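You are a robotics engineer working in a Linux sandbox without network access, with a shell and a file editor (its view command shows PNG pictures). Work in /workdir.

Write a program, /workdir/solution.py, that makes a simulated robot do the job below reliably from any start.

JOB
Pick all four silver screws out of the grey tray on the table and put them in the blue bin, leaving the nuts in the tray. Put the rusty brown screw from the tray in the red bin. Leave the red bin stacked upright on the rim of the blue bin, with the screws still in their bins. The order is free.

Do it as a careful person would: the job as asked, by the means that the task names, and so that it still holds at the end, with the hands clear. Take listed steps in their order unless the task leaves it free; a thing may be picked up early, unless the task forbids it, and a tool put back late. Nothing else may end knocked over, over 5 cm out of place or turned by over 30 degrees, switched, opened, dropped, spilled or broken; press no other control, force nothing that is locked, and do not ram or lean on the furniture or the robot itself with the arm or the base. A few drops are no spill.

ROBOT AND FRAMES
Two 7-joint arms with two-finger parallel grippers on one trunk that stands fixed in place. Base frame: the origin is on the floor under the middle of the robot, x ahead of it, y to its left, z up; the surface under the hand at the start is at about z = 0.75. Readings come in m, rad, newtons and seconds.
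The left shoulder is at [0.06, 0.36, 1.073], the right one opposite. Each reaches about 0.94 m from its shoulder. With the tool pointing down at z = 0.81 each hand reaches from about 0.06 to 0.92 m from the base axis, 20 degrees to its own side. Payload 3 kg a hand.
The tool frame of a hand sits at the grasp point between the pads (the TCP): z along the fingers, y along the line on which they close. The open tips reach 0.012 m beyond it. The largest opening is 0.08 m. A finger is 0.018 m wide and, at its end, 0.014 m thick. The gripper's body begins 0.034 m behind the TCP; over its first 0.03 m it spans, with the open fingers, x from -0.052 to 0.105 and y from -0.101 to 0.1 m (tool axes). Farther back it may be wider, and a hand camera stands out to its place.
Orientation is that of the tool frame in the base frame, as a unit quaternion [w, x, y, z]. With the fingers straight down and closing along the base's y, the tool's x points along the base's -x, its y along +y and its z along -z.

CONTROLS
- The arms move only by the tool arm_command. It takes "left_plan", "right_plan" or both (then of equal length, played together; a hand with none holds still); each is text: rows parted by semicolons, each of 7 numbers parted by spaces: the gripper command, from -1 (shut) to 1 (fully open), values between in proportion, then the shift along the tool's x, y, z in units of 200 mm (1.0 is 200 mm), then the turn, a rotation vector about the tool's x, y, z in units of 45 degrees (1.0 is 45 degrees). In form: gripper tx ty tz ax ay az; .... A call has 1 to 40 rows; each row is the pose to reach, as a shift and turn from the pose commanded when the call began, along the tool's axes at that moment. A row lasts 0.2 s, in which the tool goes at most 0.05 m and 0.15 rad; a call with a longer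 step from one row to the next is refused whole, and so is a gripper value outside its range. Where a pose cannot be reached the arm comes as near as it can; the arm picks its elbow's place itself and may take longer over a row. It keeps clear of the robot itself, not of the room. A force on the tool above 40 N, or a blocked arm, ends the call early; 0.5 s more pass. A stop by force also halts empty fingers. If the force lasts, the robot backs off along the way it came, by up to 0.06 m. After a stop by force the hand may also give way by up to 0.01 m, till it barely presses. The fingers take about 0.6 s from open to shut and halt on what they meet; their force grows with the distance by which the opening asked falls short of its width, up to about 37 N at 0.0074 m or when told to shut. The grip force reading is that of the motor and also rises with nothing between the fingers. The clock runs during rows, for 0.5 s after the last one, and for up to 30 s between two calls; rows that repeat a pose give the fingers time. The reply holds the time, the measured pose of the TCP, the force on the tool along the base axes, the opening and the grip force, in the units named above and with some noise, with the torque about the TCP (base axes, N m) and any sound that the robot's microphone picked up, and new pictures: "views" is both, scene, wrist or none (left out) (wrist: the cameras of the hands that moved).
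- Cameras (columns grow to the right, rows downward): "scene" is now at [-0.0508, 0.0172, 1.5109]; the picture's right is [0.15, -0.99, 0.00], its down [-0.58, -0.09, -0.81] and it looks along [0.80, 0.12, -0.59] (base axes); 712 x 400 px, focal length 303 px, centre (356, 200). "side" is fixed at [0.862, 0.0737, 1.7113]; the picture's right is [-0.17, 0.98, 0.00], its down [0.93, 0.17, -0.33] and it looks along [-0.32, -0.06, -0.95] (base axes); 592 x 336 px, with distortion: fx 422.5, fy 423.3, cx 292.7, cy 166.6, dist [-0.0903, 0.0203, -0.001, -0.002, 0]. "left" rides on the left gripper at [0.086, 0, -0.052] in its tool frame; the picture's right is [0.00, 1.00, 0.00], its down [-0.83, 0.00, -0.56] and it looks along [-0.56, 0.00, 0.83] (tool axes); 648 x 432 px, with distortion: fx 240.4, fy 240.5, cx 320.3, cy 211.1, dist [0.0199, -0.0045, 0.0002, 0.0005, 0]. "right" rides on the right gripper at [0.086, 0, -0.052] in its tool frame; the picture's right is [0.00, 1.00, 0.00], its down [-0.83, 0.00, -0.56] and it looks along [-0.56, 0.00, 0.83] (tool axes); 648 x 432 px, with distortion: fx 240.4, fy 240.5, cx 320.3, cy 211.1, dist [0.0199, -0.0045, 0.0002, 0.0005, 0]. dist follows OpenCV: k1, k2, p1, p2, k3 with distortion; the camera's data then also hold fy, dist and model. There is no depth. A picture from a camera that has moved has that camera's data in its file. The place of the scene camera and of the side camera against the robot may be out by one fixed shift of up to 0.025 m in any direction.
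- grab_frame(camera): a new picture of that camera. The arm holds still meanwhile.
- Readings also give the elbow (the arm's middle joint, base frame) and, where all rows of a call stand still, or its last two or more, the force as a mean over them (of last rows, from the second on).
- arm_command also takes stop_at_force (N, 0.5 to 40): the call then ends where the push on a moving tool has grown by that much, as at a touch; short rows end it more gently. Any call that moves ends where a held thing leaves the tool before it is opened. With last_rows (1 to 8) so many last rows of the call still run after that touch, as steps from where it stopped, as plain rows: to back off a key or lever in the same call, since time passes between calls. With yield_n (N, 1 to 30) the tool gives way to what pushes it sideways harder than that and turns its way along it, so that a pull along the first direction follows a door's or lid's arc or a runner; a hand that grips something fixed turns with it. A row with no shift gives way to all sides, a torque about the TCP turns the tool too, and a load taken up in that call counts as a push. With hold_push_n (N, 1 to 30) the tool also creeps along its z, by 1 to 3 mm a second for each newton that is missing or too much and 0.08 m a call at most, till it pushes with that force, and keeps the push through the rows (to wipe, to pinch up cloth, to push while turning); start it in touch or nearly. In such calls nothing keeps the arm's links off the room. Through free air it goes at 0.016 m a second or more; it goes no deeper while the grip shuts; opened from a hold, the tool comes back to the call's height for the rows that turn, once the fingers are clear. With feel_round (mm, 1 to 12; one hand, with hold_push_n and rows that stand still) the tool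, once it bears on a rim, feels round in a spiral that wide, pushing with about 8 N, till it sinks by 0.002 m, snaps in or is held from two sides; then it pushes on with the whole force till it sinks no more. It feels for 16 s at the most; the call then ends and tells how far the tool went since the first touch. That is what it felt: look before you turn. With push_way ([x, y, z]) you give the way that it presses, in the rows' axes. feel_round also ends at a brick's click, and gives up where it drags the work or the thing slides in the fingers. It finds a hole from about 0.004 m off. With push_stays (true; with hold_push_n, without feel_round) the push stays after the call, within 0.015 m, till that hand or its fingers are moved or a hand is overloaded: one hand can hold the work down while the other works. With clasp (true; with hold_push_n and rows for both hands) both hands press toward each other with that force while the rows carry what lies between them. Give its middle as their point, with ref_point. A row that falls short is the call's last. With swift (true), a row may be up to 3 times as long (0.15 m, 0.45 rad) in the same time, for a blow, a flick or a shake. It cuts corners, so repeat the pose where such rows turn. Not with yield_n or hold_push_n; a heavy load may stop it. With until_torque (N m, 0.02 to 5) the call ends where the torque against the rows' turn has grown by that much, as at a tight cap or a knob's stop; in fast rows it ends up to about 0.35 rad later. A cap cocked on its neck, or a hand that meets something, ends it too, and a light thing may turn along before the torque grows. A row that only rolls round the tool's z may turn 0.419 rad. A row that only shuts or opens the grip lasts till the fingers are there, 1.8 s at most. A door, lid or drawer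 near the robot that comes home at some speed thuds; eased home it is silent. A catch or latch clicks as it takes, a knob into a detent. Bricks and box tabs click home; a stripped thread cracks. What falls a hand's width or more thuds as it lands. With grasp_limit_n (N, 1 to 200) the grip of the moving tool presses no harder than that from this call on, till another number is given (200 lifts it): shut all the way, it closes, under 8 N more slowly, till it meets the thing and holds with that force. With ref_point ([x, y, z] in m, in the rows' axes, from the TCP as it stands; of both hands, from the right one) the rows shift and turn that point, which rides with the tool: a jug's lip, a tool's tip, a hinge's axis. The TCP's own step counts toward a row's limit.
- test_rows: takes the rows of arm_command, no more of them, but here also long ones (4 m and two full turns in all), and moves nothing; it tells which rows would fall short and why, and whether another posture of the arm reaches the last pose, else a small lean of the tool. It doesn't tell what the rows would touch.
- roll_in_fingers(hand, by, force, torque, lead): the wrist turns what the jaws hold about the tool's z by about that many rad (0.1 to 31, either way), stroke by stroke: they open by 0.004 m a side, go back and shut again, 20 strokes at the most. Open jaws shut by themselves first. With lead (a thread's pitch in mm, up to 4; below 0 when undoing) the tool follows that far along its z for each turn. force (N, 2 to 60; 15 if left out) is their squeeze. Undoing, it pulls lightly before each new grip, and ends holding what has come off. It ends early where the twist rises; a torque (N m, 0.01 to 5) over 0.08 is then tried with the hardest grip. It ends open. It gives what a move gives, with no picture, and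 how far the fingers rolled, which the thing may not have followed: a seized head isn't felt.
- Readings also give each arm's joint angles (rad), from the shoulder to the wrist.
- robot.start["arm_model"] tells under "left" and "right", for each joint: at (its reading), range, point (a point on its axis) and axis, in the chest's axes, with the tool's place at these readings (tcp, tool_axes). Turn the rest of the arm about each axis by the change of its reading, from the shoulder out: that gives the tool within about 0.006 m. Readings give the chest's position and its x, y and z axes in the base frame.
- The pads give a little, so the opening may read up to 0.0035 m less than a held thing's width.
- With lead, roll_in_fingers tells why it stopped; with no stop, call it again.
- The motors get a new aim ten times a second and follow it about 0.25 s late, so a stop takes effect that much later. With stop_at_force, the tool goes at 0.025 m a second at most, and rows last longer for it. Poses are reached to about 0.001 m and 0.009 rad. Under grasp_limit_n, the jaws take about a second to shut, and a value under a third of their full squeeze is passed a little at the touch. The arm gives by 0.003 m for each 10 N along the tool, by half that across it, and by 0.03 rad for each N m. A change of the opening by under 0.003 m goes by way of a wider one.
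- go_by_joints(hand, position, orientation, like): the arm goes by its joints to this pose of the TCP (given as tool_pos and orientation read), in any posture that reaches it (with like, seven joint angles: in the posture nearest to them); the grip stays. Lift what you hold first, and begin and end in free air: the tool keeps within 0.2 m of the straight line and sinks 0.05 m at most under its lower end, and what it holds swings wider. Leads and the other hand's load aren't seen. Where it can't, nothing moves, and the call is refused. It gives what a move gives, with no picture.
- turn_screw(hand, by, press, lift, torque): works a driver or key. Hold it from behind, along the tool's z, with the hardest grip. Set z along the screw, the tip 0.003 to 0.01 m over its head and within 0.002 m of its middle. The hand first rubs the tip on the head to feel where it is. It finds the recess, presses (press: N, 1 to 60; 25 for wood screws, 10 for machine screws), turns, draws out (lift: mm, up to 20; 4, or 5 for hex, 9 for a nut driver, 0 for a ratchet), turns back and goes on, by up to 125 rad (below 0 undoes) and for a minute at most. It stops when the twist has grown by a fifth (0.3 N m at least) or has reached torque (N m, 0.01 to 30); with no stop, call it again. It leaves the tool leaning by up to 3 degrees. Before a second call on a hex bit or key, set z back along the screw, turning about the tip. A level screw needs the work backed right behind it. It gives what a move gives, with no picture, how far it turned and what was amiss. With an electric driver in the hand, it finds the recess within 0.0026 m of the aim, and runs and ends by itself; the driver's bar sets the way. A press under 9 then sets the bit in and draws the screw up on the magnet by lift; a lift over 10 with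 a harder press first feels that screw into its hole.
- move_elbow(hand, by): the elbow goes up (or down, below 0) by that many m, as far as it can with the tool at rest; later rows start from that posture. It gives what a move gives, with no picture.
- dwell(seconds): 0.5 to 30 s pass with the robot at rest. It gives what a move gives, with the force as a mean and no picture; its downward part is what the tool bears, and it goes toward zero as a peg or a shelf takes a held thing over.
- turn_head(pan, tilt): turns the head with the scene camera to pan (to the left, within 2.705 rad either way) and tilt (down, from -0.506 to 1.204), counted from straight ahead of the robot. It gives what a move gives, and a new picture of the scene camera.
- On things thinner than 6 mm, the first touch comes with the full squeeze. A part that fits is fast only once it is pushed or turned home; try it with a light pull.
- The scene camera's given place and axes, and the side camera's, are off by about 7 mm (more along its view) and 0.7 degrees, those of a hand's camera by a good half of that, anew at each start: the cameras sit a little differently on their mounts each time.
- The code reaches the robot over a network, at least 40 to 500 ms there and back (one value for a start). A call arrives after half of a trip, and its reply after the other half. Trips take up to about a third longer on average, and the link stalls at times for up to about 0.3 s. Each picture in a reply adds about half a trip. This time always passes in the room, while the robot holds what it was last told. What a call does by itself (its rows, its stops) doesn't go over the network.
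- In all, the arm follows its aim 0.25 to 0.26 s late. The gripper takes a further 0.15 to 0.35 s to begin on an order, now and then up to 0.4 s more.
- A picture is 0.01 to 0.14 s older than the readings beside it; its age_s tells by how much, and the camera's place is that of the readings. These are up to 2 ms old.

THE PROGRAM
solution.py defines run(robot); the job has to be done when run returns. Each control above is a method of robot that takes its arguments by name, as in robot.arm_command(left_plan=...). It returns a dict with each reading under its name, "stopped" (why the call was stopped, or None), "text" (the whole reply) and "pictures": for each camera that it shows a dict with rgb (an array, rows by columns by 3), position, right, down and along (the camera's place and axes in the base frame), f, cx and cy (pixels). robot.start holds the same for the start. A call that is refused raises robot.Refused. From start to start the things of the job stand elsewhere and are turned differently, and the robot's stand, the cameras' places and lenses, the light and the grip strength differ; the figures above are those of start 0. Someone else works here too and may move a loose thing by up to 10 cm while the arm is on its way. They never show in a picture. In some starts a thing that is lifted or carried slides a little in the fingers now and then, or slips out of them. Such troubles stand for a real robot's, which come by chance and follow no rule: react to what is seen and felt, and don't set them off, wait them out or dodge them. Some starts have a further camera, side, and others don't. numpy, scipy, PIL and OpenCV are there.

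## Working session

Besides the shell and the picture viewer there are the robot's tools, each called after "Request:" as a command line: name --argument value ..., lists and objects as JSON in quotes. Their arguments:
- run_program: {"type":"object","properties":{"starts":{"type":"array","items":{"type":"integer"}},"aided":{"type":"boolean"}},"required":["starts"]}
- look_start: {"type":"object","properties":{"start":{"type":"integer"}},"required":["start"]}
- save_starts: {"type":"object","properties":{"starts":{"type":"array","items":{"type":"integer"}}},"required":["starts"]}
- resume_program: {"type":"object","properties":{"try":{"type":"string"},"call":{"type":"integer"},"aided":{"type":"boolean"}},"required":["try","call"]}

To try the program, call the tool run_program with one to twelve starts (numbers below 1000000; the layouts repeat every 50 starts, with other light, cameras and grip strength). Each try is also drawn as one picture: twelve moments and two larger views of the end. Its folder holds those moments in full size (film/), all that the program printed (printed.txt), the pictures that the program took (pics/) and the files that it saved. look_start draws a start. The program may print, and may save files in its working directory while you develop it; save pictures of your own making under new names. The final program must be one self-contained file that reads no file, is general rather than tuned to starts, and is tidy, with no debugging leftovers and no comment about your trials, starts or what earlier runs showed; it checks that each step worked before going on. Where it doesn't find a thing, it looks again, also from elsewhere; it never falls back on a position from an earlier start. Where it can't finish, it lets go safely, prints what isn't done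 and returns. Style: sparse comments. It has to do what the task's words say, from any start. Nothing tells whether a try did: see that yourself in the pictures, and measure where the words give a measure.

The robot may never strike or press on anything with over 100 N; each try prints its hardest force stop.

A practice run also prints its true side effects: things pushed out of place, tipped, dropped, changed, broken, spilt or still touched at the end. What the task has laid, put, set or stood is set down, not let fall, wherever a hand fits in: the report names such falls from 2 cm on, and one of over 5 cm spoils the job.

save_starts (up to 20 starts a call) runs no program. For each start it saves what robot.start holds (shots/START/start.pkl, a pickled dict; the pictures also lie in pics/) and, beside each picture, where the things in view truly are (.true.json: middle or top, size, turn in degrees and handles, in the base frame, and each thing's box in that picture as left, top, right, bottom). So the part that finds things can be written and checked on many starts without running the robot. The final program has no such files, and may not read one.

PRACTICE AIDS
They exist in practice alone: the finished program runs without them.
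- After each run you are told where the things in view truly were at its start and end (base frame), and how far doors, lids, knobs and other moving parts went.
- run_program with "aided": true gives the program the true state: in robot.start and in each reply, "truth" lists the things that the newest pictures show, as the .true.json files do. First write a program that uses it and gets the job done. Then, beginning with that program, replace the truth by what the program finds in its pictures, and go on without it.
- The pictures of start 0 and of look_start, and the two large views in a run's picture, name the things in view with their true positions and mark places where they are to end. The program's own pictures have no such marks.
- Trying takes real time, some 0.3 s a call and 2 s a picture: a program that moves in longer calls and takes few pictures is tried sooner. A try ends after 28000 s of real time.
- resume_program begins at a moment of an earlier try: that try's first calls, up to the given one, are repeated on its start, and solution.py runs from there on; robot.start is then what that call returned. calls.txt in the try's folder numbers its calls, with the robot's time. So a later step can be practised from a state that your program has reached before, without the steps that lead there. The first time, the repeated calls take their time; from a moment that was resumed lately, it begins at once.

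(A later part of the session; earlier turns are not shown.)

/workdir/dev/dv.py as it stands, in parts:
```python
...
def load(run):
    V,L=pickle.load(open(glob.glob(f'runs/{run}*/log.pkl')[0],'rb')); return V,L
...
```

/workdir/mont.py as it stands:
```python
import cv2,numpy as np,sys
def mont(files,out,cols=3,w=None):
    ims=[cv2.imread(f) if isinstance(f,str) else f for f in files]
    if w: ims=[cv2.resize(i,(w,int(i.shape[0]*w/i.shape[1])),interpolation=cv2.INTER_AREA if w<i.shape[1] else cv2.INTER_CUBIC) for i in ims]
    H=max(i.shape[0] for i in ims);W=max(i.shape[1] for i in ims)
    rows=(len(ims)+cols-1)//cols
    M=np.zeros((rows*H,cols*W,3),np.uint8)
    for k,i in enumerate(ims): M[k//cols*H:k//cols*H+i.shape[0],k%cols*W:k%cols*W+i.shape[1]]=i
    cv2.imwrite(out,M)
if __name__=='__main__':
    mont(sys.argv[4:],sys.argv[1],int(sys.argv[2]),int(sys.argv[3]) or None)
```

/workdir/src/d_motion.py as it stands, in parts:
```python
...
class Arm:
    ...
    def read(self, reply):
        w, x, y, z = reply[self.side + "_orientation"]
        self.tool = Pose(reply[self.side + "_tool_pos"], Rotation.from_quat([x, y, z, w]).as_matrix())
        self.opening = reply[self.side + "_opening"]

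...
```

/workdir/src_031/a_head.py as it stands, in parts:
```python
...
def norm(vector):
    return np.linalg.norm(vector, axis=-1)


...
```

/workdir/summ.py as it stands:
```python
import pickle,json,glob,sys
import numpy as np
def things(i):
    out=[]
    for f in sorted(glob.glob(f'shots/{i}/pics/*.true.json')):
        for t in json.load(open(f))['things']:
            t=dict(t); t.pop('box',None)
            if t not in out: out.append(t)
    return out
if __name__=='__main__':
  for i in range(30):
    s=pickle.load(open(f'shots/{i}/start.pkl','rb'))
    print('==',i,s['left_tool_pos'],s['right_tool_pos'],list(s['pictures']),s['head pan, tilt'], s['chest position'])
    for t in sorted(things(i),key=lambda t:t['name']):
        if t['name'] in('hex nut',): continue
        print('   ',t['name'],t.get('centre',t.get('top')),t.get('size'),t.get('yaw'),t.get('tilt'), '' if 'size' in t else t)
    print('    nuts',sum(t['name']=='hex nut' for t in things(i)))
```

```bash
cd /workdir; cat src/b_vision.py src/c_parts.py
```

```text
# ---------------------------------------------------------------- pictures

def disc(radius):
    return cv2.getStructuringElement(cv2.MORPH_ELLIPSE, (2 * radius + 1, 2 * radius + 1))


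def morph(mask, operation, radius):
    return cv2.morphologyEx(mask.astype(np.uint8), operation, disc(radius)) > 0


def sample(image, pixels, outside=0.0):
    flat = np.asarray(pixels, np.float32).reshape(-1, 2)
    padded = np.resize(flat, (len(flat) // 1024 + 1, 1024, 2))
    values = cv2.remap(image.astype(np.float32), padded, None, cv2.INTER_LINEAR,
                       borderMode=cv2.BORDER_CONSTANT, borderValue=outside)
    return values.ravel()[:len(flat)].reshape(np.shape(pixels)[:-1])


def blobs(mask, least):
    _, labels, stats, _ = cv2.connectedComponentsWithStats(mask.astype(np.uint8))
    order = 1 + np.argsort(-stats[1:, cv2.CC_STAT_AREA])
    return [labels == k for k in order if stats[k, cv2.CC_STAT_AREA] >= least]


def centroid(mask):
    moments = cv2.moments(mask.astype(np.uint8))
    return np.array([moments["m10"], moments["m01"]]) / moments["m00"]


def fill(size, outlines):
    mask = np.zeros(size, np.uint8)
    for pixels in outlines:
        cv2.fillConvexPoly(mask, cv2.convexHull(np.round(pixels * 16).astype(np.int32)), 1, shift=4)
    return mask > 0


def on_bench(point):
    return 0.1 < point[0] < 1.1 and abs(point[1]) < 0.8


def tilt_about_pads(angles):
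    """A turn of a hand's camera that leaves the finger pads where they are in its picture."""
    pads, R = np.array([0, 41, 93]) * MM, turn(angles)
    return Pose(pads - R @ pads, R)


class View:
    """A picture with its camera. `mount` corrects the camera's pose; `cover` lists pieces that block the view."""

    def __init__(self, picture, mount=SAME, cover=()):
        self.rgb = picture["rgb"].astype(np.float32)
        self.light = 255 * (self.rgb / 255) ** 1.6
        axes = np.column_stack([picture[key] for key in ("right", "down", "along")])
        self.pose = Pose(picture["position"], turn(rotation_vector(axes))) @ mount
        self.focal = np.array([picture["f"], picture.get("fy", picture["f"])])
        self.centre = np.array([picture["cx"], picture["cy"]])
        self.dist = np.array(picture.get("dist", np.zeros(5)), float)
        self.covered = morph(self.draw(cover), cv2.MORPH_DILATE, 4)

    def tilted(self, angles):
        other = copy.copy(self)
        other.pose = self.pose @ tilt_about_pads(angles)
        return other

    def project(self, points):
        q = self.pose.local(points)
        x, y = np.moveaxis(q[..., :2] / np.maximum(q[..., 2:], 1e-3), -1, 0)
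        k1, k2, p1, p2, k3 = self.dist
        r2 = np.minimum(x * x + y * y, 3.5)
        gain = 1 + r2 * (k1 + r2 * (k2 + r2 * k3))
        bent = np.stack([x * gain + 2 * p1 * x * y + p2 * (r2 + 2 * x * x),
                         y * gain + 2 * p2 * x * y + p1 * (r2 + 2 * y * y)], -1)
        return np.clip(bent, -60, 60) * self.focal + self.centre

    def on_level(self, pixels, z):
        flat = ((np.array(pixels, float) - self.centre) / self.focal).reshape(-1, 1, 2)
        flat = cv2.undistortPoints(flat, np.eye(3), self.dist).reshape(-1, 2)
        rays = np.column_stack([flat, np.ones(len(flat))]) @ self.pose.R.T
        return self.pose.p + rays * ((z - self.pose.p[2]) / np.minimum(rays[:, 2:], -1e-3))

    def draw(self, pieces):
        return fill(self.rgb.shape[:2], [self.project(piece) for piece in pieces if len(piece)])

    def shows(self, points):
        return sample(self.covered, self.project(points), 1) == 0

    def steep(self):
        """The pixels that look down at more than 45 degrees."""
        flat = (np.moveaxis(np.indices(self.covered.shape)[::-1], 0, -1) - self.centre) / self.focal
        rays = np.insert(flat, 2, 1, axis=2)
        return rays @ self.pose.R[2] < -0.7 * norm(rays)

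    def detail(self):
        """For red, green and blue, how much lighter each pixel is than the surface round it."""
        ground = cv2.medianBlur(self.rgb.astype(np.uint8), 45).astype(np.float32)
        return np.moveaxis(np.log((cv2.GaussianBlur(self.rgb, (0, 0), 0.6) + 15) / (ground + 15)), -1, 0)

    def wood(self):
        """Where the table shows; in an overexposed picture it may be burnt out to white."""
        r, g, b = np.moveaxis(cv2.GaussianBlur(self.rgb, (0, 0), 1.0), -1, 0)
        warmth, yellowness = (r - b) / (r + 10), (g - b) / np.maximum(r - b, 1)
        woody = (yellowness > 0.3) & (yellowness < 1.1) & (warmth > 0.1) & ~self.covered
        burnt = morph((r > 250) & (g > 235) & (b <= g + 1) & self.steep() & ~self.covered, cv2.MORPH_OPEN, 4)
        if woody.mean() < 0.05:
            return burnt & (burnt.mean() > 0.1)
        usual, overexposed = np.median(warmth[woody]), np.percentile(r[woody], 75) > 250
        return woody & (warmth > 0.6 * usual) & (warmth < usual + 0.3) | burnt & overexposed


Fit = collections.namedtuple("Fit", "pose share tilt")


class Shape:
    """Something whose pose is found by laying its outline on edges in the pictures.

    Subclasses give `tone`, an image that falls across the outline, and `lines`, the outline's
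    straight pieces as (start, end, outward direction)."""

    lines, play = (), 0.0

    def outline(self, view, pose):
        """Points on the outline, in the shape's frame, with their outward normals in the picture."""
        points, normals = [], []
        for start, end, outward in self.lines:
            spots = np.linspace(start, end, 20)
            pixels = view.project(pose.apply(spots))
            across = np.gradient(pixels, axis=0)[:, ::-1] * [1, -1]
            side = np.sign((across * (view.project(pose.apply(spots + outward * MM)) - pixels)).sum(axis=1))
            points.append(spots)
            normals.append(across * (side / (norm(across) + 1e-9))[:, None])
        points, normals = np.vstack(points), np.vstack(normals)
        seen = view.shows(pose.apply(points))
        return points[seen], normals[seen]

    def leaves(self, view, line):
        return 1

    def align(self, view, pose, steps, width):
        """The best of the poses that lie the given steps away."""
        points, normals = self.outline(view, pose)
        if len(points) < 12:
            return pose
        tone = cv2.GaussianBlur(self.tone(view), (0, 0), width / 2)
        poses = pose.nudged(steps)
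        pixels = view.project(poses.apply(points))
        fall = sample(tone, pixels - width * normals, np.nan) - sample(tone, pixels + width * normals, np.nan)
        return poses[np.tanh(np.nan_to_num(fall) / tone.std()).sum(axis=1).argmax()]

    def edges(self, view, pose, reach):
        """Outline points, their normals and the pixel of the edge near each; NaN where there is none."""
        points, normals = self.outline(view, pose)
        if not len(points):
            return points, normals, normals
        pixels = view.project(pose.apply(points))
        steps = span(reach + 2, 0.5)
        line = pixels[:, None] + steps[:, None] * normals[:, None]
        profile = sample(self.tone(view), line, np.nan)
        fall = np.nan_to_num(profile[:, :-2] - profile[:, 2:])
        score = (fall * self.leaves(view, line))[:, 3:-3]
        window = score.argmax(axis=1)[:, None] + np.arange(7)
        weight = np.take_along_axis(fall, window, axis=1)
        weight = np.maximum(weight - 0.4 * weight[:, 3:4], 1e-6)
        offset = (weight * steps[1:-1][window]).sum(axis=1) / weight.sum(axis=1)
        offset[score.max(axis=1) < 3] = np.nan
        return points, normals, pixels + offset[:, None] * normals

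    def refine(self, views, start, slack, reaches=(10, 5, 3, 3), sway=0.0):
        """Best pose near `start`, the share of the outline that lies on edges there, and the camera's tilt.

        `slack` says how far off `start` may be in each of its six directions, `sway` the same of the tilt."""
        x = np.zeros(9)

        def state(x):
            return start.nudged(x[:6] * slack), [view.tilted(x[6:] * sway) for view in views]

        def gaps(x):
            pose, tilted = state(x)
            return np.concatenate([((view.project(pose.apply(points)) - seen) * normals).sum(axis=1)
                                   / np.hypot(1, self.play * view.focal[0] / norm(pose.apply(points) - view.pose.p))
                                   for view, (points, normals, seen) in zip(tilted, found)])

        for reach in reaches:
            pose, tilted = state(x)
            found = [self.edges(view, pose, reach) for view in tilted]
            if np.isfinite(gaps(x)).sum() < 15:
                return Fit(start, 0.0, np.zeros(3))
            x = least_squares(lambda x: np.append(np.nan_to_num(gaps(x)), x * 0.5), x, loss="soft_l1",
                              f_scale=max(reach / 8, 0.5), x_scale="jac", max_nfev=15).x
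        return Fit(state(x)[0], np.mean(np.abs(gaps(x)) < 1.5), x[6:] * sway)


class Pads(Shape):
    """The seams between the dark pads and the light fingers; they show how a hand camera sits."""

    SEAMS = np.array([[(7.6, 10.2, 8), (7.6, 10.2, -3)], [(6, 9.7, -4.4), (-8, 9.7, -4.4)]]) * MM

    def tone(self, view):
        return -view.light.mean(axis=2)

    def mount(self, picture, tool, opening):
        view = View(picture)
        to_camera = view.pose.inverse() @ tool
        self.lines = [(*to_camera.apply((seam + Y * opening / 2) * [1, s, 1]), to_camera.R @ Y * s)
                      for seam in self.SEAMS for s in (1, -1)]
        across, along = span(15 * MM, 1.5 * MM), span(30 * MM, 1.5 * MM)
        rough = self.align(view, view.pose, grid(across, across, along, [0], [0], [0]), 2.5)
        fit = self.refine([view], rough, np.repeat([0.01, 0.004], 3), (5, 3, 3))
        return fit.pose.inverse() @ view.pose, fit.share


class Box(Shape):
    """A container on the table. `patch` is the part of a picture that has its colour."""

    FLAT, FREE = np.array([0.02, 0.02, 0, 0, 0, 0.1]), np.repeat([0.02, 0.1], 3)
    pose, play = None, 0.7 * MM

    def placed(self, pose=None):
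        return [(pose or self.pose).apply(piece) for piece in self.pieces]

    def guesses(self, view):
        """Poses at which the box covers a patch of its colour, best first."""
        level, ranked = TABLE + self.patch_level, []
        for blob in blobs(self.patch(view) & ~view.covered, 150)[:4]:
            middle = view.on_level(centroid(blob), level)[0]
            for yaw in self.yaws if on_bench(middle) else ():
                pose = Pose([*middle[:2], TABLE], about(UP, yaw))
                for _ in range(4):
                    shape = self.shape(view, pose) & ~view.covered
                    if shape.any():
                        pose = pose.shifted(middle - view.on_level(centroid(shape), level)[0])
                ranked.append(((shape & blob).sum() / (shape | blob).sum(), pose))
        best = []
        for overlap, pose in sorted(ranked, key=lambda item: -item[0]):
            if overlap > 0.5 and all(np.trace(pose.R.T @ other.R) < 2.5 for other in best):
                best.append(pose)
        return best[:3]

    def fit(self, views, guess):
        shifts = span(20 * MM, 4 * MM)
        rough = self.align(views[-1], guess, grid(shifts, shifts, [0], [0], [0], span(6 * DEG, 2 * DEG)), 4)
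        return self.refine(views, rough, self.FLAT, sway=0.0012 * (len(views) > 1))

    def find(self, views, hint):
        """The best fit, starting from the hint and, if need be, from what the last view shows."""
        fits = [self.fit(views, hint)]
        if fits[0].share < 0.9 or self.pose is None:
            fits += [self.fit(views, guess) for guess in self.guesses(views[-1])]
        return max(fits, key=lambda fit: fit.share)

    def covers(self, points, margin=0.0):
        return (np.abs(self.pose.local(points)[..., :2]) < self.half + margin).all(axis=-1)


class Bin(Box):
    pieces = bin_pieces()
    yaws = np.arange(0, 360, 10) * DEG
    half, top = np.array([85, 51]) * MM, BIN_RIM
    patch_level, distance = 45 * MM, 0.2

    def __init__(self, colour):
        self.colour, self.name, self.taken = colour, colour + " bin", []

    def relief(self, u, v):
        wall = np.interp(u, *np.transpose(BIN_FRONT) * MM)
        floor = np.interp(u, np.array([45, 70, 71, 76, 85]) * MM, np.array([3, 22, 46, 46, 28]) * MM)
        return np.where((np.abs(v) > 39 * MM) | (u < -75 * MM), wall, floor)

    def cloud(self):
        """Points on the footprint and round the rim."""
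        rim = frame((-85, 85), (-51, 51), 0)
        rim[:, 2] = np.interp(rim[:, 0], *np.transpose(BIN_FRONT) * MM)
        return np.vstack([grid(span(85, 8.5), span(51, 8.5), [0]) * MM, rim])

    def change(self, *views):
        """The area of the floor on which two views from one place differ."""
        u, v = grid(span(68 * MM, MM), span(35 * MM, MM)).T
        floor = self.pose.apply(np.column_stack([u, v, self.relief(u, v) + 3 * MM]))
        before, after = (np.where(view.shows(floor), sample(view.detail[0], view.project(floor)), np.nan)
                         for view in views)
        return (np.abs(after - before) > 0.25).sum() * MM ** 2

    def tone(self, view):
        return view.light @ np.float32([1, -1.3, 0] if self.colour == "red" else [-1, 0, 1])

    def hue(self, view):
        r, g, b = np.moveaxis(view.rgb, -1, 0)
        if self.colour == "red":
            return (r - g > 0.36 * r + 4) & (g - b < 0.22 * (r - b)) & (r - b > 25)
        return (b - r > 0.25 * b + 10) & (b - g > 0.4 * (b - r)) & (b - g > 25)

    def patch(self, view):
        return morph(self.hue(view), cv2.MORPH_CLOSE, 2)

    def shape(self, view, pose):
        return view.draw(self.placed(pose))

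    def leaves(self, view, line):
        """Where the line leaves the bin's colour; for a wall that looks pale, where it comes onto the wood."""
        colour, pale = (np.pad(inside[:, :-10] - inside[:, 10:], ((0, 0), (4, 4)), "edge") > 0.5
                        for inside in (sample(self.hue(view), line), sample(~view.wood, line)))
        return np.where(colour.any(axis=1, keepdims=True), colour, pale)

    def outline(self, view, pose):
        points, normals = [np.zeros((0, 3))], [np.zeros((0, 2))]
        for piece in self.pieces:
            pixels = view.project(pose.apply(piece))
            ring = cv2.convexHull(pixels.astype(np.float32), returnPoints=False).ravel()
            for i, j in zip(ring, np.roll(ring, -1)):
                side = pixels[j] - pixels[i]
                count = min(int(norm(side) / 3), 60)
                if count:
                    points.append(np.linspace(piece[i], piece[j], 2 * count + 1)[1::2])
                    normals.append(np.tile([side[1], -side[0]] / norm(side), (count, 1)))
        points, normals = np.vstack(points), np.vstack(normals)
        pixels, shape = view.project(pose.apply(points)), self.shape(view, pose)
        keep = (sample(shape, pixels + 2.2 * normals) < 0.3) & (sample(shape, pixels - 2 * normals) > 0.7)
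        keep &= view.shows(pose.apply(points))
        return points[keep], normals[keep]


class Tray(Box):
    name = "tray"
    pieces = [prism(grid(*np.outer(TRAY_OUTER, [-1, 1])), 2, 0, TRAY_RIM)]
    lines = [(np.append(half * (out + 0.88 * along), z), np.append(half * (out - 0.88 * along), z),
              np.append(side * out, 0))
             for half, z, side in ((TRAY_OUTER, TRAY_RIM, 1), (TRAY_INNER, TRAY_RIM, -1), (FOAM_HALF, FOAM, -1))
             for out, along in (np.eye(2), -np.eye(2), np.eye(2)[::-1], -np.eye(2)[::-1])]
    yaws = np.arange(-90, 90, 10) * DEG
    half, top = TRAY_OUTER, TRAY_RIM
    patch_level, distance = FOAM, 0.25

    def relief(self, u, v):
        return np.where((np.abs(u) < TRAY_INNER[0]) & (np.abs(v) < TRAY_INNER[1]), FOAM, TRAY_RIM)

    def tone(self, view):
        return 200 * np.log(view.rgb[..., 2] + 100)

    def patch(self, view):
        grey = cv2.medianBlur(view.rgb.max(axis=2).astype(np.uint8), 5)
        return morph(grey < 0.45 * np.percentile(grey, 85), cv2.MORPH_OPEN, 4)

    def section(self, view, pose, z, inset=0.0):
        return view.draw([pose.apply(prism(grid(*np.outer(TRAY_INNER - inset, [-1, 1])), 2, z, z))])

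    def shape(self, view, pose, inset=0.0):
        """Where the foam shows: both it and the tray's opening are in the line of sight."""
        return self.section(view, pose, FOAM, inset) & self.section(view, pose, TRAY_RIM, inset)

    def outline(self, view, pose):
        """Leaves out the foam's edge where a wall hides it, and the rim where the picture is burnt out."""
        points, normals = super().outline(view, pose)
        pixels = view.project(pose.apply(points))
        unhidden = sample(self.section(view, pose, TRAY_RIM), pixels - 4 * normals) > 0.5
        unburnt = sample(view.rgb[..., 2], pixels + 4 * normals) < 240
        keep = np.where(points[:, 2] < TRAY_RIM, unhidden, unburnt)
        return points[keep], normals[keep]


# ---------------------------------------------------------------- screws and nuts

class Part:
    """A nut or a screw on a level surface; its x axis points to a screw's head."""

    SCREW = [rod((-12, 3), (8.5, 3)), rod((8.5, 5.6), (9.5, 5.6), (12, 2.5))]
    NUT, HOLE = [rod((-2.5, 5.4), (2.5, 5.4))], rod((1.5, 2.3))
    REST = {"lying": (-7.5 * DEG, 4.5 * MM), "standing": (90 * DEG, 12 * MM), "nut": (-90 * DEG, 2.5 * MM)}
    # A nut's outline fits a screw up to this share as well as the screw's own does.
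    NUTLIKE = {"lying": 0.55, "standing": 0.88}

    def __init__(self, form, yaw, spot, score=0.0, colour=None):
        self.form, self.yaw, self.spot, self.score, self.colour = form, yaw, spot, score, colour
        pitch, height = self.REST[form]
        self.pose = Pose(spot + UP * height, about(UP, yaw) @ about(Y, pitch))
        self.pieces = [self.pose.apply(piece) for piece in (self.NUT if form == "nut" else self.SCREW)]
        self.axis = self.pose.apply(np.outer(span(9 * MM, 3 * MM) * (form != "nut"), X))

    def gap(self, other):
        return norm(self.axis[:, None, :2] - other.axis[:, :2]).min()

    def template(self, view):
        """The part's picture, with mean 0 and spread 1 over a window round it, and that window's weights."""
        centre = view.project(self.spot)
        pixel = norm(view.project(self.spot + view.pose.R[:, 0] * MM) - centre)
        half = int(np.clip(32 * pixel, 8, 120))

        def draw(pieces):
            return fill((6 * half + 3,) * 2, [(view.project(piece) - centre + half) * 3 + 1 for piece in pieces])

        inside = draw(self.pieces)
        near = cv2.distanceTransform((~inside).astype(np.uint8), cv2.DIST_L2, 3) < 9 * pixel
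        if self.form == "nut":
            inside &= ~draw([self.pose.apply(self.HOLE)])
        inside, near = (cv2.resize(np.float32(mask), (2 * half + 1,) * 2, interpolation=cv2.INTER_AREA)
                        for mask in (inside, near))
        shape, near = cv2.GaussianBlur(inside, (0, 0), 0.8), near / near.sum()
        shape -= (shape * near).sum()
        return shape / np.sqrt((shape ** 2 * near).sum() + 1e-6), near

    def match(self, view, evidence, spots):
        """The correlation of the evidence with the part's picture, were the part at each of the spots."""
        shape, near = self.template(view)
        pixels, half = view.project(spots), len(shape) // 2
        low = np.clip(pixels.min(axis=0) - half - 2, 0, np.array(evidence.shape[::-1]) - 2).astype(int)
        high = np.maximum(pixels.max(axis=0) + half + 3, low + 2).astype(int)
        window = evidence[low[1]:high[1], low[0]:high[0]]
        fit, mean, power = (sample(cv2.filter2D(image, -1, kernel, borderType=cv2.BORDER_CONSTANT), pixels - low)
                            for image, kernel in ((window, shape * near), (window, near), (window ** 2, near)))
        return fit / np.sqrt(power - mean ** 2 + 0.01)


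FORMS = [("nut", 0.0), ("standing", 0.0)] + [("lying", yaw) for yaw in np.arange(0, 360, 10) * DEG]
LIKELY, SURE = 0.48, 0.57


def on_foam(spot):
    return spot[2] > TABLE + FOAM / 2


def standing_out(view, foam):
    """For each colour of screw, how clearly each pixel differs that way from the surface round it."""
    r, g, b = view.detail
    silver = (np.minimum(g, b + 0.2) - 0.1) / 0.7 if foam else (b - r) / 0.45
    return {"silver": np.clip(silver, 0, 1), "rusty": np.clip((r - g) / (0.6 if foam else 0.35), 0, 1)}


def distinct(parts, gap):
    kept = []
    for part in sorted(parts, key=lambda part: -part.score):
        if all(part.gap(other) > gap for other in kept):
            kept.append(part)
    return kept


def candidates(views, evidence, spots, shown, forms, colour):
    """Every form, at each place where it fits the evidence fairly well."""
    hints = np.array([sample(cv2.GaussianBlur(image, (0, 0), 1.5), view.project(spots + UP * 3 * MM))
                      for view, image in zip(views, evidence)])
    enough = shown.sum(axis=0) >= min(2, len(views))
    seeds = enough & ((hints * shown).sum(axis=0) > 0.35 * shown.sum(axis=0))
    for blob in blobs(morph(morph(seeds, cv2.MORPH_OPEN, 1), cv2.MORPH_DILATE, 5) & enough, 30)[:25]:
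        near, weight = spots[blob], shown[:, blob]
        for form, yaw in forms:
            model = Part(form, yaw, near.mean(axis=0))
            score = sum(model.match(view, image, near) * seen
                        for view, image, seen in zip(views, evidence, weight) if seen.any()) / weight.sum(axis=0)
            while score.max() > (0.3 if form == "nut" else LIKELY):
                best = score.argmax()
                yield Part(form, yaw, near[best], score[best], colour)
                score[norm(near - near[best]) < 8 * MM] = 0


def find_parts(views, masks, middle, radius, forms):
    """The parts on the level of `middle`, clearest first. The masks tell where each view shows that level."""
    axis = span(radius, MM)
    spots = middle + np.stack(np.meshgrid(axis, axis, [0]), axis=-1)[:, :, 0]
    shown = np.array([sample(mask, view.project(spots)) > 0.9 for view, mask in zip(views, masks)])
    images, found = [standing_out(view, on_foam(middle)) for view in views], []
    for colour in ("silver", "rusty"):
        evidence = [image[colour] * mask for image, mask in zip(images, masks)]
        found += candidates(views, evidence, spots, shown, forms, colour)
    nuts = distinct([part for part in found if part.form == "nut" and part.colour == "silver"], 8 * MM)
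    screws = distinct([part for part in found if part.form != "nut"], 6 * MM)
    for screw in screws:
        rival = max((nut.score for nut in nuts if nut.gap(screw) < 5 * MM), default=0)
        screw.score -= 2.5 * max(rival - Part.NUTLIKE[screw.form] * screw.score, 0)
    screws = distinct([screw for screw in screws if screw.score > LIKELY], 6 * MM)
    return screws + [nut for nut in nuts if all(nut.gap(screw) > 7 * MM for screw in screws)]
```

```bash
cd /workdir; head -c 1500 runs/040_start40/calls.txt; echo; echo ...; awk '{print substr($0,1,150)}' runs/040_start40/calls.txt | tail -190 | cut -c1-110 | head -200
```

```text
1 0.1 s grab_frame
2 0.4 s grab_frame
3 1.6 s move_elbow
4 1.6 s test_rows
5 7.0 s arm_command
6 7.9 s move_elbow
7 8.0 s test_rows
8 12.3 s arm_command
9 13.6 s turn_head
10 14.8 s move_elbow
11 14.9 s test_rows
12 20.4 s arm_command
13 20.5 s grab_frame
14 22.0 s move_elbow
15 22.1 s test_rows
16 25.1 s arm_command
17 25.1 s grab_frame
18 26.9 s move_elbow
19 27.0 s test_rows
20 33.5 s arm_command
21 34.6 s turn_head
22 35.8 s move_elbow
23 35.9 s test_rows
24 42.7 s arm_command
25 42.7 s grab_frame
26 44.1 s move_elbow
27 44.2 s test_rows
28 50.2 s arm_command
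29 50.2 s grab_frame
30 51.9 s move_elbow
31 51.9 s test_rows
32 58.4 s arm_command
33 59.5 s turn_head
34 60.5 s move_elbow
35 60.6 s test_rows
36 65.1 s arm_command
37 65.2 s grab_frame
38 66.4 s move_elbow
39 66.5 s test_rows
40 70.0 s arm_command
41 70.1 s grab_frame
42 71.5 s move_elbow
43 71.6 s test_rows
44 78.4 s arm_command
45 78.4 s grab_frame
46 83.5 s move_elbow
47 83.5 s test_rows
48 86.9 s arm_command
49 86.9 s grab_frame
50 88.0 s move_elbow
51 88.0 s test_rows
52 93.8 s arm_command
53 93.9 s grab_frame
54 96.5 s move_elbow
55 96.6 s test_rows
56 102.6 s arm_command
57 102.6 s grab_frame
58 103.6 s arm_command
59 107.4 s arm_command
60 110.0 s arm_command
61 111.0 s arm_command
62 113.2 s arm_command
63 115.1 s arm_command
64 116.9 s arm_command
65 118.1 s arm_command
66 119.4 s move_elbow
67 119.4 s test_rows
68 121.0 s arm_command
69 121.1 s grab_frame
70 122.1 s move_elbow
71 122.2 s test_rows
72 12
...
481 856.9 s arm_command
482 857.7 s arm_command
483 858.6 s move_elbow
484 858.7 s test_rows
485 862.4 s arm_command
486 862.5 s grab_frame
487 863.6 s move_elbow
488 863.7 s test_rows
489 867.2 s arm_command
490 870.9 s arm_command
491 872.8 s arm_command
492 873.9 s arm_command
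493 874.8 s move_elbow
494 874.8 s test_rows
495 878.6 s arm_command
496 878.6 s grab_frame
497 879.7 s move_elbow
498 879.8 s test_rows
499 886.0 s arm_command
500 886.0 s grab_frame
501 887.4 s move_elbow
502 887.5 s test_rows
503 891.4 s arm_command
504 891.5 s grab_frame
505 892.6 s move_elbow
506 892.6 s test_rows
507 898.0 s arm_command
508 898.1 s grab_frame
509 899.2 s move_elbow
510 899.3 s test_rows
511 901.0 s arm_command
512 901.1 s grab_frame
513 902.0 s arm_command
514 906.9 s arm_command
515 910.6 s arm_command
516 912.0 s arm_command
517 912.8 s arm_command
518 914.2 s move_elbow
519 914.2 s test_rows
520 918.0 s arm_command
521 918.1 s grab_frame
522 919.2 s move_elbow
523 919.2 s test_rows
524 922.9 s arm_command
525 926.9 s arm_command
526 928.7 s arm_command
527 929.7 s arm_command
528 930.6 s move_elbow
529 930.6 s test_rows
530 934.4 s arm_command
531 934.5 s grab_frame
532 935.6 s move_elbow
533 935.6 s test_rows
534 941.8 s arm_command
535 941.9 s grab_frame
536 943.3 s move_elbow
537 943.3 s test_rows
538 947.3 s arm_command
539 947.4 s grab_frame
540 948.4 s move_elbow
541 948.5 s test_rows
542 953.9 s arm_command
543 953.9 s grab_frame
544 955.1 s move_elbow
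545 955.2 s test_rows
546 956.9 s arm_command
547 957.0 s grab_frame
548 957.8 s arm_command
549 962.5 s arm_command
550 965.8 s arm_command
551 967.2 s arm_command
552 968.0 s arm_command
553 969.4 s move_elbow
554 969.4 s test_rows
555 973.0 s arm_command
556 973.0 s grab_frame
557 974.1 s move_elbow
558 974.2 s test_rows
559 977.8 s arm_command
560 981.5 s arm_command
561 983.3 s arm_command
562 984.3 s arm_command
563 985.2 s move_elbow
564 985.2 s test_rows
565 989.0 s arm_command
566 989.1 s grab_frame
567 990.1 s move_elbow
568 990.2 s test_rows
569 996.4 s arm_command
570 996.4 s grab_frame
571 997.9 s move_elbow
572 997.9 s test_rows
573 1001.9 s arm_command
574 1001.9 s grab_frame
575 1003.0 s move_elbow
576 1003.1 s test_rows
577 1008.5 s arm_command
578 1008.5 s grab_frame
579 1009.7 s move_elbow
580 1009.8 s test_rows
581 1011.5 s arm_command
582 1011.6 s grab_frame
583 1012.4 s arm_command
584 1017.0 s arm_command
585 1022.6 s arm_command
586 1024.0 s arm_command
587 1024.8 s arm_command
588 1026.1 s move_elbow
589 1026.2 s test_rows
590 1029.8 s arm_command
591 1029.8 s grab_frame
592 1030.9 s move_elbow
593 1031.0 s test_rows
594 1034.6 s arm_command
595 1037.7 s arm_command
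596 1039.6 s arm_command
597 1040.5 s arm_command
598 1041.4 s move_elbow
599 1041.5 s test_rows
600 1045.3 s arm_command
601 1045.3 s grab_frame
602 1046.4 s move_elbow
603 1046.5 s test_rows
604 1052.6 s arm_command
605 1052.7 s grab_frame
606 1054.1 s move_elbow
607 1054.2 s test_rows
608 1058.1 s arm_command
609 1058.2 s grab_frame
610 1059.3 s move_elbow
611 1059.3 s test_rows
612 1064.7 s arm_command
613 1064.8 s grab_frame
614 1065.9 s move_elbow
615 1066.0 s test_rows
616 1067.8 s arm_command
617 1067.8 s grab_frame
618 1068.8 s arm_command
619 1073.6 s arm_command
620 1077.2 s arm_command
621 1078.6 s arm_command
622 1079.4 s arm_command
623 1080.7 s move_elbow
624 1080.7 s test_rows
625 1084.3 s arm_command
626 1084.3 s grab_frame
627 1085.8 s move_elbow
628 1085.8 s test_rows
629 1089.6 s arm_command
630 1093.1 s arm_command
631 1094.9 s arm_command
632 1095.9 s arm_command
633 1096.9 s move_elbow
634 1097.0 s test_rows
635 1100.7 s arm_command
636 1100.8 s grab_frame
637 1101.9 s move_elbow
638 1102.0 s test_rows
639 1108.1 s arm_command
640 1108.2 s grab_frame
641 1109.6 s move_elbow
642 1109.7 s test_rows
643 1113.6 s arm_command
644 1113.7 s grab_frame
645 1114.8 s move_elbow
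646 1114.8 s test_rows
647 1120.2 s arm_command
648 1120.3 s grab_frame
649 1121.5 s move_elbow
650 1121.5 s test_rows
651 1123.4 s arm_command
652 1123.5 s grab_frame
653 1124.5 s arm_command
654 1129.1 s arm_command
655 1132.7 s arm_command
656 1134.0 s arm_command
657 1134.9 s arm_command
658 1135.8 s move_elbow
659 1135.8 s test_rows
660 1139.6 s arm_command
661 1139.7 s grab_frame
662 1141.0 s move_elbow
663 1141.1 s test_rows
664 1144.7 s arm_command
665 1148.6 s arm_command
666 1150.4 s arm_command
667 1151.5 s arm_command
668 1152.4 s move_elbow
669 1152.4 s test_rows
670 1158.6 s arm_command
```

```bash
cd /workdir; ls dev shots; cat dev/wrap.py; cat tr.sh
```

```text
dev:
c_new.py
c_old.py
c_old2.py
cal0.py
cal9.npy
crop.py
ds.py
dv.py
fitdims.py
fitdims2.py
rect.py
res.pkl
resHOLE=1.8.pkl
resHOLE=2.3BAND=2.5.pkl
sub.py
t1.py
t10.py
t11.py
t12.py
t13.py
t14.py
t15.py
t16.py
t17.py
t18.py
t19.py
t2.py
t20.py
t21.py
t22.py
t23.py
t24.py
t25.py
t26.py
t27.py
t28.py
t29.py
t3.py
t30.py
t31.py
t32.py
t33.py
t34.py
t35.py
t36.py
t37.py
t38.py
t39.py
t4.py
t40.py
t41.py
t42.py
t5.py
t6.py
t7.py
t8.py
t9.py
t_bin.py
t_lip.py
t_pad.py
t_pad2.py
t_parts0.py
t_plan.py
t_tray.py
wrap.py
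x1.py
x2.py
x3.py
x4.py
x5.py
xlib.py

shots:
0
1
10
103
11
12
13
14
15
150
151
152
153
154
155
156
157
158
159
16
160
161
162
163
164
165
166
167
168
169
17
170
171
172
173
174
175
176
177
178
179
18
19
2
20
21
22
220
221
222
223
224
225
226
227
228
229
23
24
25
26
27
28
29
3
4
5
6
7
8
9


# ======== practice wrapper (not part of the final program)
import pickle, time, traceback
np.set_printoptions(suppress=True, linewidth=170, precision=4)
LOG, TRUTH, CLOCK = [], {"now": [], "last": {}}, [0.0]


def _pack(v):
    return dict(png=cv2.imencode(".png", v.rgb.astype(np.uint8))[1], p=v.pose.p, R=v.pose.R, focal=v.focal, centre=v.centre,
                dist=v.dist, covered=np.packbits(v.covered), truth=v.truth)


class Spy:
    def __init__(self, robot):
        self.robot, self.start, self.Refused, self.n = robot, robot.start, robot.Refused, 0

    def __getattr__(self, name):
        def call(**kw):
            self.n += 1
            if self.n > 750:
                raise RuntimeError("practice cap on calls")
            r = getattr(self.robot, name)(**kw)
            if name == "arm_command":
                side = "left" if "left_plan" in kw else "right"
                LOG.append(("move", self.n, side, r[side + "_tool_pos"], r[side + "_orientation"], r[side + "_joint angles"], r[side + "_elbow"], r[side + "_opening"], r[side + "_wrist_force"], r["text"][:r["text"].find("time_s")], kw[side + "_plan"].split(";")[-1], r["stopped"]))
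            CLOCK[0] = r.get("time_s", CLOCK[0])
            if r.get("stopped") and "as much as was asked" not in r["stopped"]:
                print(f"      #{self.n} STOP {r['stopped'][:150]}")
            for line in r["text"].split("\n"):
                if "sound" in line.lower():
                    print(f"      #{self.n} {line[:150]}")
            if name == "test_rows" and "fall short" in r["text"]:
                print(f"      #{self.n} test_rows {r['text'][:200]}")
            if r.get("pictures") and "truth" in r:
                TRUTH["now"] = r["truth"]
                for t in r["truth"]:
                    if t["name"] in ("red parts bin", "blue parts bin", "grey tray", "rusty screw"):
                        old = TRUTH["last"].get(t["name"])
                        if old and (norm(np.subtract(old["centre"], t["centre"])) > 0.0025 or abs(old["yaw"] - t["yaw"]) > 2) and t["name"] != "rusty screw":
                            print(f"      #{self.n} TRUTH {t['name']} {old['centre']} {old['yaw']} -> {t['centre']} {t['yaw']} tilt {t['tilt']}")
                        TRUTH["last"][t["name"]] = t
            return r
        return call


_view_init = View.__init__
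def _init(self, *a, **k):
    _view_init(self, *a, **k)
    self.truth = TRUTH["now"]
    self.index = len(VIEWS)
    VIEWS.append(_pack(self))
VIEWS = []
View.__init__ = _init


def _show(x):
    if isinstance(x, Part):
        return f"{x.form}/{x.colour}/{round(x.yaw / DEG)}@{x.spot[:2].round(3)}:{x.score:.2f}"
    if isinstance(x, Arm):
        return x.side
    if isinstance(x, Box):
        return x.name
    if isinstance(x, Pose) and x.p.ndim > 1:
        return "poses"
    if isinstance(x, Pose):
        return f"{x.p.round(4)} yaw {np.degrees(np.arctan2(x.R[1, 0], x.R[0, 0])):.1f} p/r {np.degrees(np.arcsin(-x.R[2, 0])):.1f}/{np.degrees(np.arcsin(x.R[2, 1])):.1f}"
    if isinstance(x, Hold):
        return f"hold(open {x.opening}, along {x.along})"
    if isinstance(x, (tuple, list)):
        return "(" + ", ".join(_show(y) for y in x[:8]) + ")"
    if isinstance(x, View):
        return f"v{x.index}"
    if isinstance(x, np.ndarray):
        return str(x.round(4)) if x.size < 7 else "..."
    return f"{x:.4f}" if isinstance(x, float) else str(x)[:30]


def _trace(cls, name, result=True, after=None):
    if not hasattr(cls, name):
        return
    f = getattr(cls, name)
    def g(self, *a, **k):
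        if not result and name != "locate":
            print(f"[{CLOCK[0]:.0f}s] {name} {_show(a)}")
        r = f(self, *a, **k)
        if result:
            print(f"    {name} {_show(self) if cls is not Job else ''} {_show(a)} -> {_show(r) if not after else after(self, a, r)}")
        return r
    setattr(cls, name, g)


for _n in ("survey", "pick", "deposit", "set_down", "take_red", "place_red", "stack", "locate", "move_aside", "check_stack", "reposition_red"):
    _trace(Job, _n, False)
_trace(Job, "plan_pick")
_trace(Box, "find")
_change = Bin.change
def _logged_change(self, *views):
    r = _change(self, *views)
    LOG.append(("change", self.name, [v.index for v in views], (self.pose.p, self.pose.R)))
    print(f"    change {_show(views)} {r / MM ** 2:.0f}")
    return r
Bin.change = _logged_change
_trace(Arm, "feel", after=lambda s, a, r: f"{r} at {_show(s.tool)} F {[e for e in LOG if e[0] == 'move'][-1][8]}")
_trace(Arm, "set_grip", after=lambda s, a, r: f"{s.opening}")
_trace(Arm, "calibrate", after=lambda s, a, r: f"{SAME.step_to(s.mount) * 1000}")
_trace(Arm, "learn_tilt", after=lambda s, a, r: f"{rotation_vector(s.mount.R) * 1000}")

_follow = Arm.follow
def _logged_follow(self, poses, **k):
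    try:
        return _follow(self, poses, **k)
    except Trouble:
        print(f"      SHORT {_show(poses[-1])} err {poses[-1].step_to(self.tool) * 1000} {LOG[-1][5:7] + LOG[-1][9:10]}")
        raise
    finally:
        LOG.append(("goal", self.side, poses[-1].p, poses[-1].R))
        if len(self.load) > 200 and "stop_at_force" in k:
            for t in self.robot.grab_frame(camera="scene").get("truth", []):
                if t["name"].endswith("parts bin"):
                    print("        ", t["name"][:4], t["centre"], t["yaw"], t["tilt"], end="")
            print()
Arm.follow = _logged_follow

_refine = Shape.refine
def _logged_refine(self, views, start, slack, *a, **k):
    r = _refine(self, views, start, slack, *a, **k)
    if isinstance(self, Box):
        LOG.append(("refine", self.name, [v.index for v in views], (start.p, start.R), (r[0].p, r[0].R), r[1]))
        import sys
        if sys._getframe(1).f_code.co_name != "fit":
            print(f"    refine {self.name} {_show(views)} step {start.step_to(r[0]) * 1000} share {r[1]:.2f}")
    return r
Shape.refine = _logged_refine

_check = Job.check_stack
def _logged_check(self):
    try:
        _check(self)
    finally:
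        if self.red.pose:
            print("check", (seat(self.blue, 1).step_to(self.red.pose) / np.repeat([MM, DEG], 3)).round(1), TRUTH["last"].get("red parts bin", {}).get("tilt"))
Job.check_stack = _logged_check

_scan = Job.scan
def _logged_scan(self, views, middle, radius, *a):
    parts = _scan(self, views, middle, radius, *a)
    LOG.append(("scan", [v.index for v in views], middle, radius, a, [(b.pose.p, b.pose.R) if b.pose else None for b in (self.tray, self.red, self.blue)]))
    true = [t for v in views for t in v.truth if "screw" in t["name"]]
    out = []
    for p in parts:
        if p.form != "nut":
            d = min([norm(np.subtract(t["centre"], p.pose.p)) for t in true], default=9)
            out.append(_show(p) + (f" err {d * 1000:.1f}" if d < 0.007 else " FALSE" if true or views[-1].truth else ""))
    print(f"    scan {_show(views)} nuts {sum(p.form == 'nut' for p in parts)} | " + " | ".join(out))
    return parts
Job.scan = _logged_scan

_run = run
def run(robot):
    import contextlib
    t = time.process_time()
    with open("trace.txt", "w") as f, contextlib.redirect_stdout(f):
        try:
            _run(Spy(robot))
        except Exception:
            print(traceback.format_exc())
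    print("|".join(l.strip()[:40] for l in open("trace.txt") if l[0] not in " [")[-700:])
    print("cpu", round(time.process_time() - t), "views", len(VIEWS))
    pickle.dump((VIEWS, LOG), open("log.pkl", "wb"))
#!/bin/bash
# compact trace: tr.sh run [from-regex] [lines]
grep -v "find \|refine\|calibrate" runs/$1/trace.txt | awk -v p="${2:-.}" '$0~p{f=1} f' | sed -E 's/silver/s/g; s/lying/L/g; s/standing/S/g; s/ +/ /g; s/\[ /[/g; s/0000000000001//; s/plan_pick .* -> /plan /' | uniq | cut -c1-${4:-210} | head -${3:-60}
```

```bash
cd /workdir; cat dev/t_plan.py | head -70; ls shots/0 shots/0/pics; python3 - <<'E'
import json,glob,numpy as np
rows={}
for d in glob.glob('shots/*'):
    s=int(d.split('/')[1])
    for f in glob.glob(d+'/pics/*.true.json')+glob.glob(d+'/*.true.json'):
        j=json.load(open(f))
        if s==0 and 'scene' in f: print(str(j)[:600])
        break
E
```

```text
exec(open('dev/dv.py').read())
class Fake:
    def __init__(s,i): s.start=start(i)
def truthjob(i):
    J=Job(Fake(i)); T={}
    for t in things(i): T.setdefault(t['name'],t)
    J.ground.unknown[:]=TABLE
    for b,n in ((J.red,'red parts bin'),(J.blue,'blue parts bin')):
        if n not in T: return None
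        b.pose=Pose([*T[n]['centre'][:2],TABLE],about(UP,(T[n]['yaw']-90)*DEG))
    c=np.array([*T.get('grey tray',T.get('foam insert',{'centre':np.add(T.get('rusty screw',{'centre':[0,0,0]})['centre'],[.062,0,0])}))['centre'][:2],TABLE]); J.tray.pose=Pose(c,np.eye(3))
    for f,col,x,y in (('standing','silver',-.05,.06),('standing','silver',.01,-.06),('lying','silver',-.062,-.06),('lying','silver',.058,-.06),('lying','rusty',-.062,0)):
        p=Part(f,0.,c+[x,y,FOAM],.9); p.colour=col; J.parts.append(p)
    J.update(); return J
def att(R): 
    return '%d/%d'%(np.degrees(np.arcsin(-R[2,0])),np.degrees(np.arcsin(R[2,1])))
if __name__=='__main__':
  for i in map(int,sys.argv[1:]):
    J=truthjob(i); t=time.time()
    if not J: print(i,'missing'); continue
    out=[]
    for s in list(J.parts):
        try: arm,hold=J.plan_pick(s)
        except Trouble: out.append('NONE'); continue
        J.update(s); P,c=hold.poses(arm,s); k=c.argmin(); bite=TIP-P[k].local(s.pose.apply(X*hold.along))[2]; J.update()
        Q,d=releases(arm,J.bins[s.colour],UP[None]*TIP)
        r='relay' if not np.isfinite(d).any() else '%d'%((Q[d.argmin()].apply(UP*TIP)[2]-.753)*1000)
        out.append(f"{arm.side[0]}{HOLDS[s.form].index(hold)} {att(P.R[k])} b{bite*1000:.1f} f{r}")
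        J.parts.remove(s)
    arm,c=J.plan_grip(); Q,d=releases(J.arms[0],J.blue,UP[None]*TIP)
    print(i,J.tray.pose.p[:2],J.blue.pose.p[:2],yaw(J.blue.pose),J.red.pose.p[:2],yaw(J.red.pose),'\n   ',' | '.join(out),'|| stack',arm.side[0],round(c.min(),1),att(bin_grips().R[c.argmin()]),'Lblue',np.isfinite(d).any(),round(time.time()-t,1),flush=True)
shots/0:
pics
start.pkl

shots/0/pics:
000_left.json
000_left.png
000_left.true.json
000_right.json
000_right.png
000_right.true.json
000_scene.json
000_scene.png
000_scene.true.json
000_side.json
000_side.png
000_side.true.json
```

```bash
cd /workdir; cat dev/dv.py; cat > dev/t43.py <<'E'
exec(open('dev/dv.py').read())
import glob
rows={}
for d in glob.glob('shots/*'):
    s=int(d.split('/')[1])
    T=rows.setdefault(s%50,{})
    for t in things(s): T.setdefault(t['name'],t)
for k in sorted(rows):
    T=rows[k]; b=T.get('blue parts bin'); r=T.get('red parts bin')
    if b:
        c=np.array(b['centre'][:2]); dl=norm(c-[.06,.36]); dr=norm(c-[.06,-.36]); be=np.degrees(np.arctan2(c[1]-.36,c[0]-.06))
        print(k,c,b['yaw'],'dl %.3f dr %.3f off-radial %d'%(dl,dr,(b['yaw']-90-be+180)%360-180), r and (r['centre'][:2],r['yaw']))
E
python3 dev/t43.py
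```

```text
import sys,pickle,time,glob,json; sys.path[:0]=['.','dev']
exec(''.join(open(f).read() for f in sorted(glob.glob('src/[a-e]_*.py'))))
from xlib import quat2R
from mont import mont
from summ import things
np.set_printoptions(suppress=True,linewidth=170,precision=4)
def start(i): return pickle.load(open(f'shots/{i}/start.pkl','rb'))
def _mount_of(s,h): return Pads().mount(s['pictures'][h],Pose(s[h+'_tool_pos'],quat2R(s[h+'_orientation'])),s[h+'_opening'])[0]
def yaw(p): return round(float(np.degrees(np.arctan2(p.R[1,0],p.R[0,0]))),2)
def overlay(v,b,pose,s=1,pad=None):
    pts,n,seen=b.edges(v,pose,3); px=v.project(pose.apply(pts))
    x0,y0,x1,y1=0,0,9999,9999
    if pad and len(px): x0,y0=np.maximum(px.min(0)-pad,0).astype(int); x1,y1=(px.max(0)+pad).astype(int)
    im=cv2.resize(v.rgb[y0:y1,x0:x1,::-1].astype(np.uint8),None,fx=s,fy=s,interpolation=cv2.INTER_CUBIC)
    gap=((seen-px)*n).sum(1); f=lambda q:tuple(np.round((q-[x0,y0]+.5)*s-.5).astype(int))
    for q,nn,g in zip(px,n,gap):
        cv2.circle(im,f(q),1,(0,255,0) if abs(g)<1.5 else (255,0,255),-1)
        if np.isfinite(g): cv2.line(im,f(q),f(q+nn*g*5),(0,0,0),1)
    return im
def unpack(d):
    v=View.__new__(View); v.rgb=cv2.imdecode(d['png'],1).astype(np.float32); v.light=255*(v.rgb/255)**1.6
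    v.pose=Pose(d['p'],d['R']); v.focal,v.centre,v.dist=d['focal'],d['centre'],d['dist']
    v.covered=np.unpackbits(d['covered'])[:v.rgb.shape[0]*v.rgb.shape[1]].reshape(v.rgb.shape[:2])>0; v.truth=d['truth']; return v
def load(run):
    V,L=pickle.load(open(glob.glob(f'runs/{run}*/log.pkl')[0],'rb')); return V,L
NAMES={'tray':'grey tray','red bin':'red parts bin','blue bin':'blue parts bin'}
def truepose(v,name):
    for t in v.truth:
        if t['name']==NAMES[name]: return Pose([*t['centre'][:2],TABLE],about(UP,(t['yaw']-90)*DEG))
def box_of(name): return Tray() if name=='tray' else Bin(name.split()[0])
def sides(run,V):
    P=[(f.split('_')[-1][:-5],json.load(open(f))) for f in sorted(glob.glob(glob.glob(f'runs/{run}*/pics')[0]+'/*.json'))]
    P=[(s,np.array(j['position'])) for s,j in P if s in('left','right')]
    return [min(P,key=lambda q:norm(q[1]-d['p']))[0] if d['p'][2]<1.4 else 'scene' for d in V]
0 [0.671 0.18 ] -178.0 dl 0.637 dr 0.815 off-radial 108 ([0.519, 0.284], 179.0)
1 [0.645 0.199] 111.0 dl 0.607 dr 0.809 off-radial 36 ([0.343, 0.007], 169.0)
2 [0.657 0.02 ] 89.0 dl 0.687 dr 0.708 off-radial 28 ([0.422, 0.045], 139.0)
3 [0.859 0.184] -28.0 dl 0.818 dr 0.967 off-radial -105 ([0.656, 0.265], 99.0)
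4 [0.827 0.224] -156.0 dl 0.779 dr 0.964 off-radial 124 ([0.349, 0.09], -46.0)
5 [0.761 0.164] -119.0 dl 0.728 dr 0.875 off-radial 166 ([0.264, 0.131], 27.0)
6 [0.739 0.35 ] -164.0 dl 0.679 dr 0.982 off-radial 106 ([0.265, 0.182], -111.0)
7 [0.74  0.249] -68.0 dl 0.689 dr 0.913 off-radial -148 ([0.292, 0.263], 8.0)
8 [0.777 0.465] -12.0 dl 0.725 dr 1.093 off-radial -110 ([0.398, 0.546], 6.0)
9 [0.472 0.333] -89.0 dl 0.413 dr 0.806 off-radial -175 ([0.235, 0.038], -174.0)
10 [0.652 0.352] 123.0 dl 0.592 dr 0.926 off-radial 33 ([0.377, 0.046], -30.0)
11 [0.707 0.139] 71.0 dl 0.684 dr 0.817 off-radial 0 ([0.501, 0.198], -143.0)
12 [0.695 0.185] 35.0 dl 0.659 dr 0.837 off-radial -39 ([0.391, 0.113], 2.0)
13 [0.634 0.315] -43.0 dl 0.576 dr 0.886 off-radial -128 ([0.365, 0.278], -103.0)
14 [0.89  0.123] 32.0 dl 0.863 dr 0.960 off-radial -42 ([0.314, 0.09], -166.0)
15 [0.779 0.315] -96.0 dl 0.720 dr 0.986 off-radial 177 ([0.292, 0.094], 178.0)
16 [0.669 0.161] -144.0 dl 0.641 dr 0.801 off-radial 144 ([0.334, -0.164], 113.0)
17 [0.583 0.16 ] -157.0 dl 0.560 dr 0.738 off-radial 133 ([0.324, -0.019], 174.0)
18 [0.678 0.267] 173.0 dl 0.625 dr 0.880 off-radial 91 ([0.351, -0.022], 93.0)
19 [0.804 0.136] -154.0 dl 0.777 dr 0.894 off-radial 132 ([0.573, 0.029], 80.0)
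20 [0.695 0.435] 67.0 dl 0.639 dr 1.017 off-radial -29 ([0.407, 0.194], 2.0)
21 [0.773 0.309] -44.0 dl 0.715 dr 0.978 off-radial -129 ([0.332, 0.132], -47.0)
22 [0.692 0.155] -164.0 dl 0.664 dr 0.815 off-radial 123 ([0.545, 0.117], 5.0)
23 [0.624 0.117] -175.0 dl 0.614 dr 0.739 off-radial 118 ([0.315, -0.032], -173.0)
24 [0.645 0.148] 151.0 dl 0.622 dr 0.775 off-radial 80 ([0.283, -0.043], -84.0)
25 [0.581 0.23 ] 36.0 dl 0.537 dr 0.787 off-radial -39 ([0.33, 0.277], -151.0)
26 [0.841 0.158] -24.0 dl 0.807 dr 0.937 off-radial -99 ([0.46, 0.208], -37.0)
27 [0.71  0.485] 162.0 dl 0.662 dr 1.066 off-radial 61 ([0.296, 0.461], -1.0)
28 [0.751 0.338] 32.0 dl 0.691 dr 0.982 off-radial -56 ([0.326, 0.372], -143.0)
29 [0.543 0.356] -34.0 dl 0.483 dr 0.864 off-radial -123 ([0.422, 0.042], -10.0)
```

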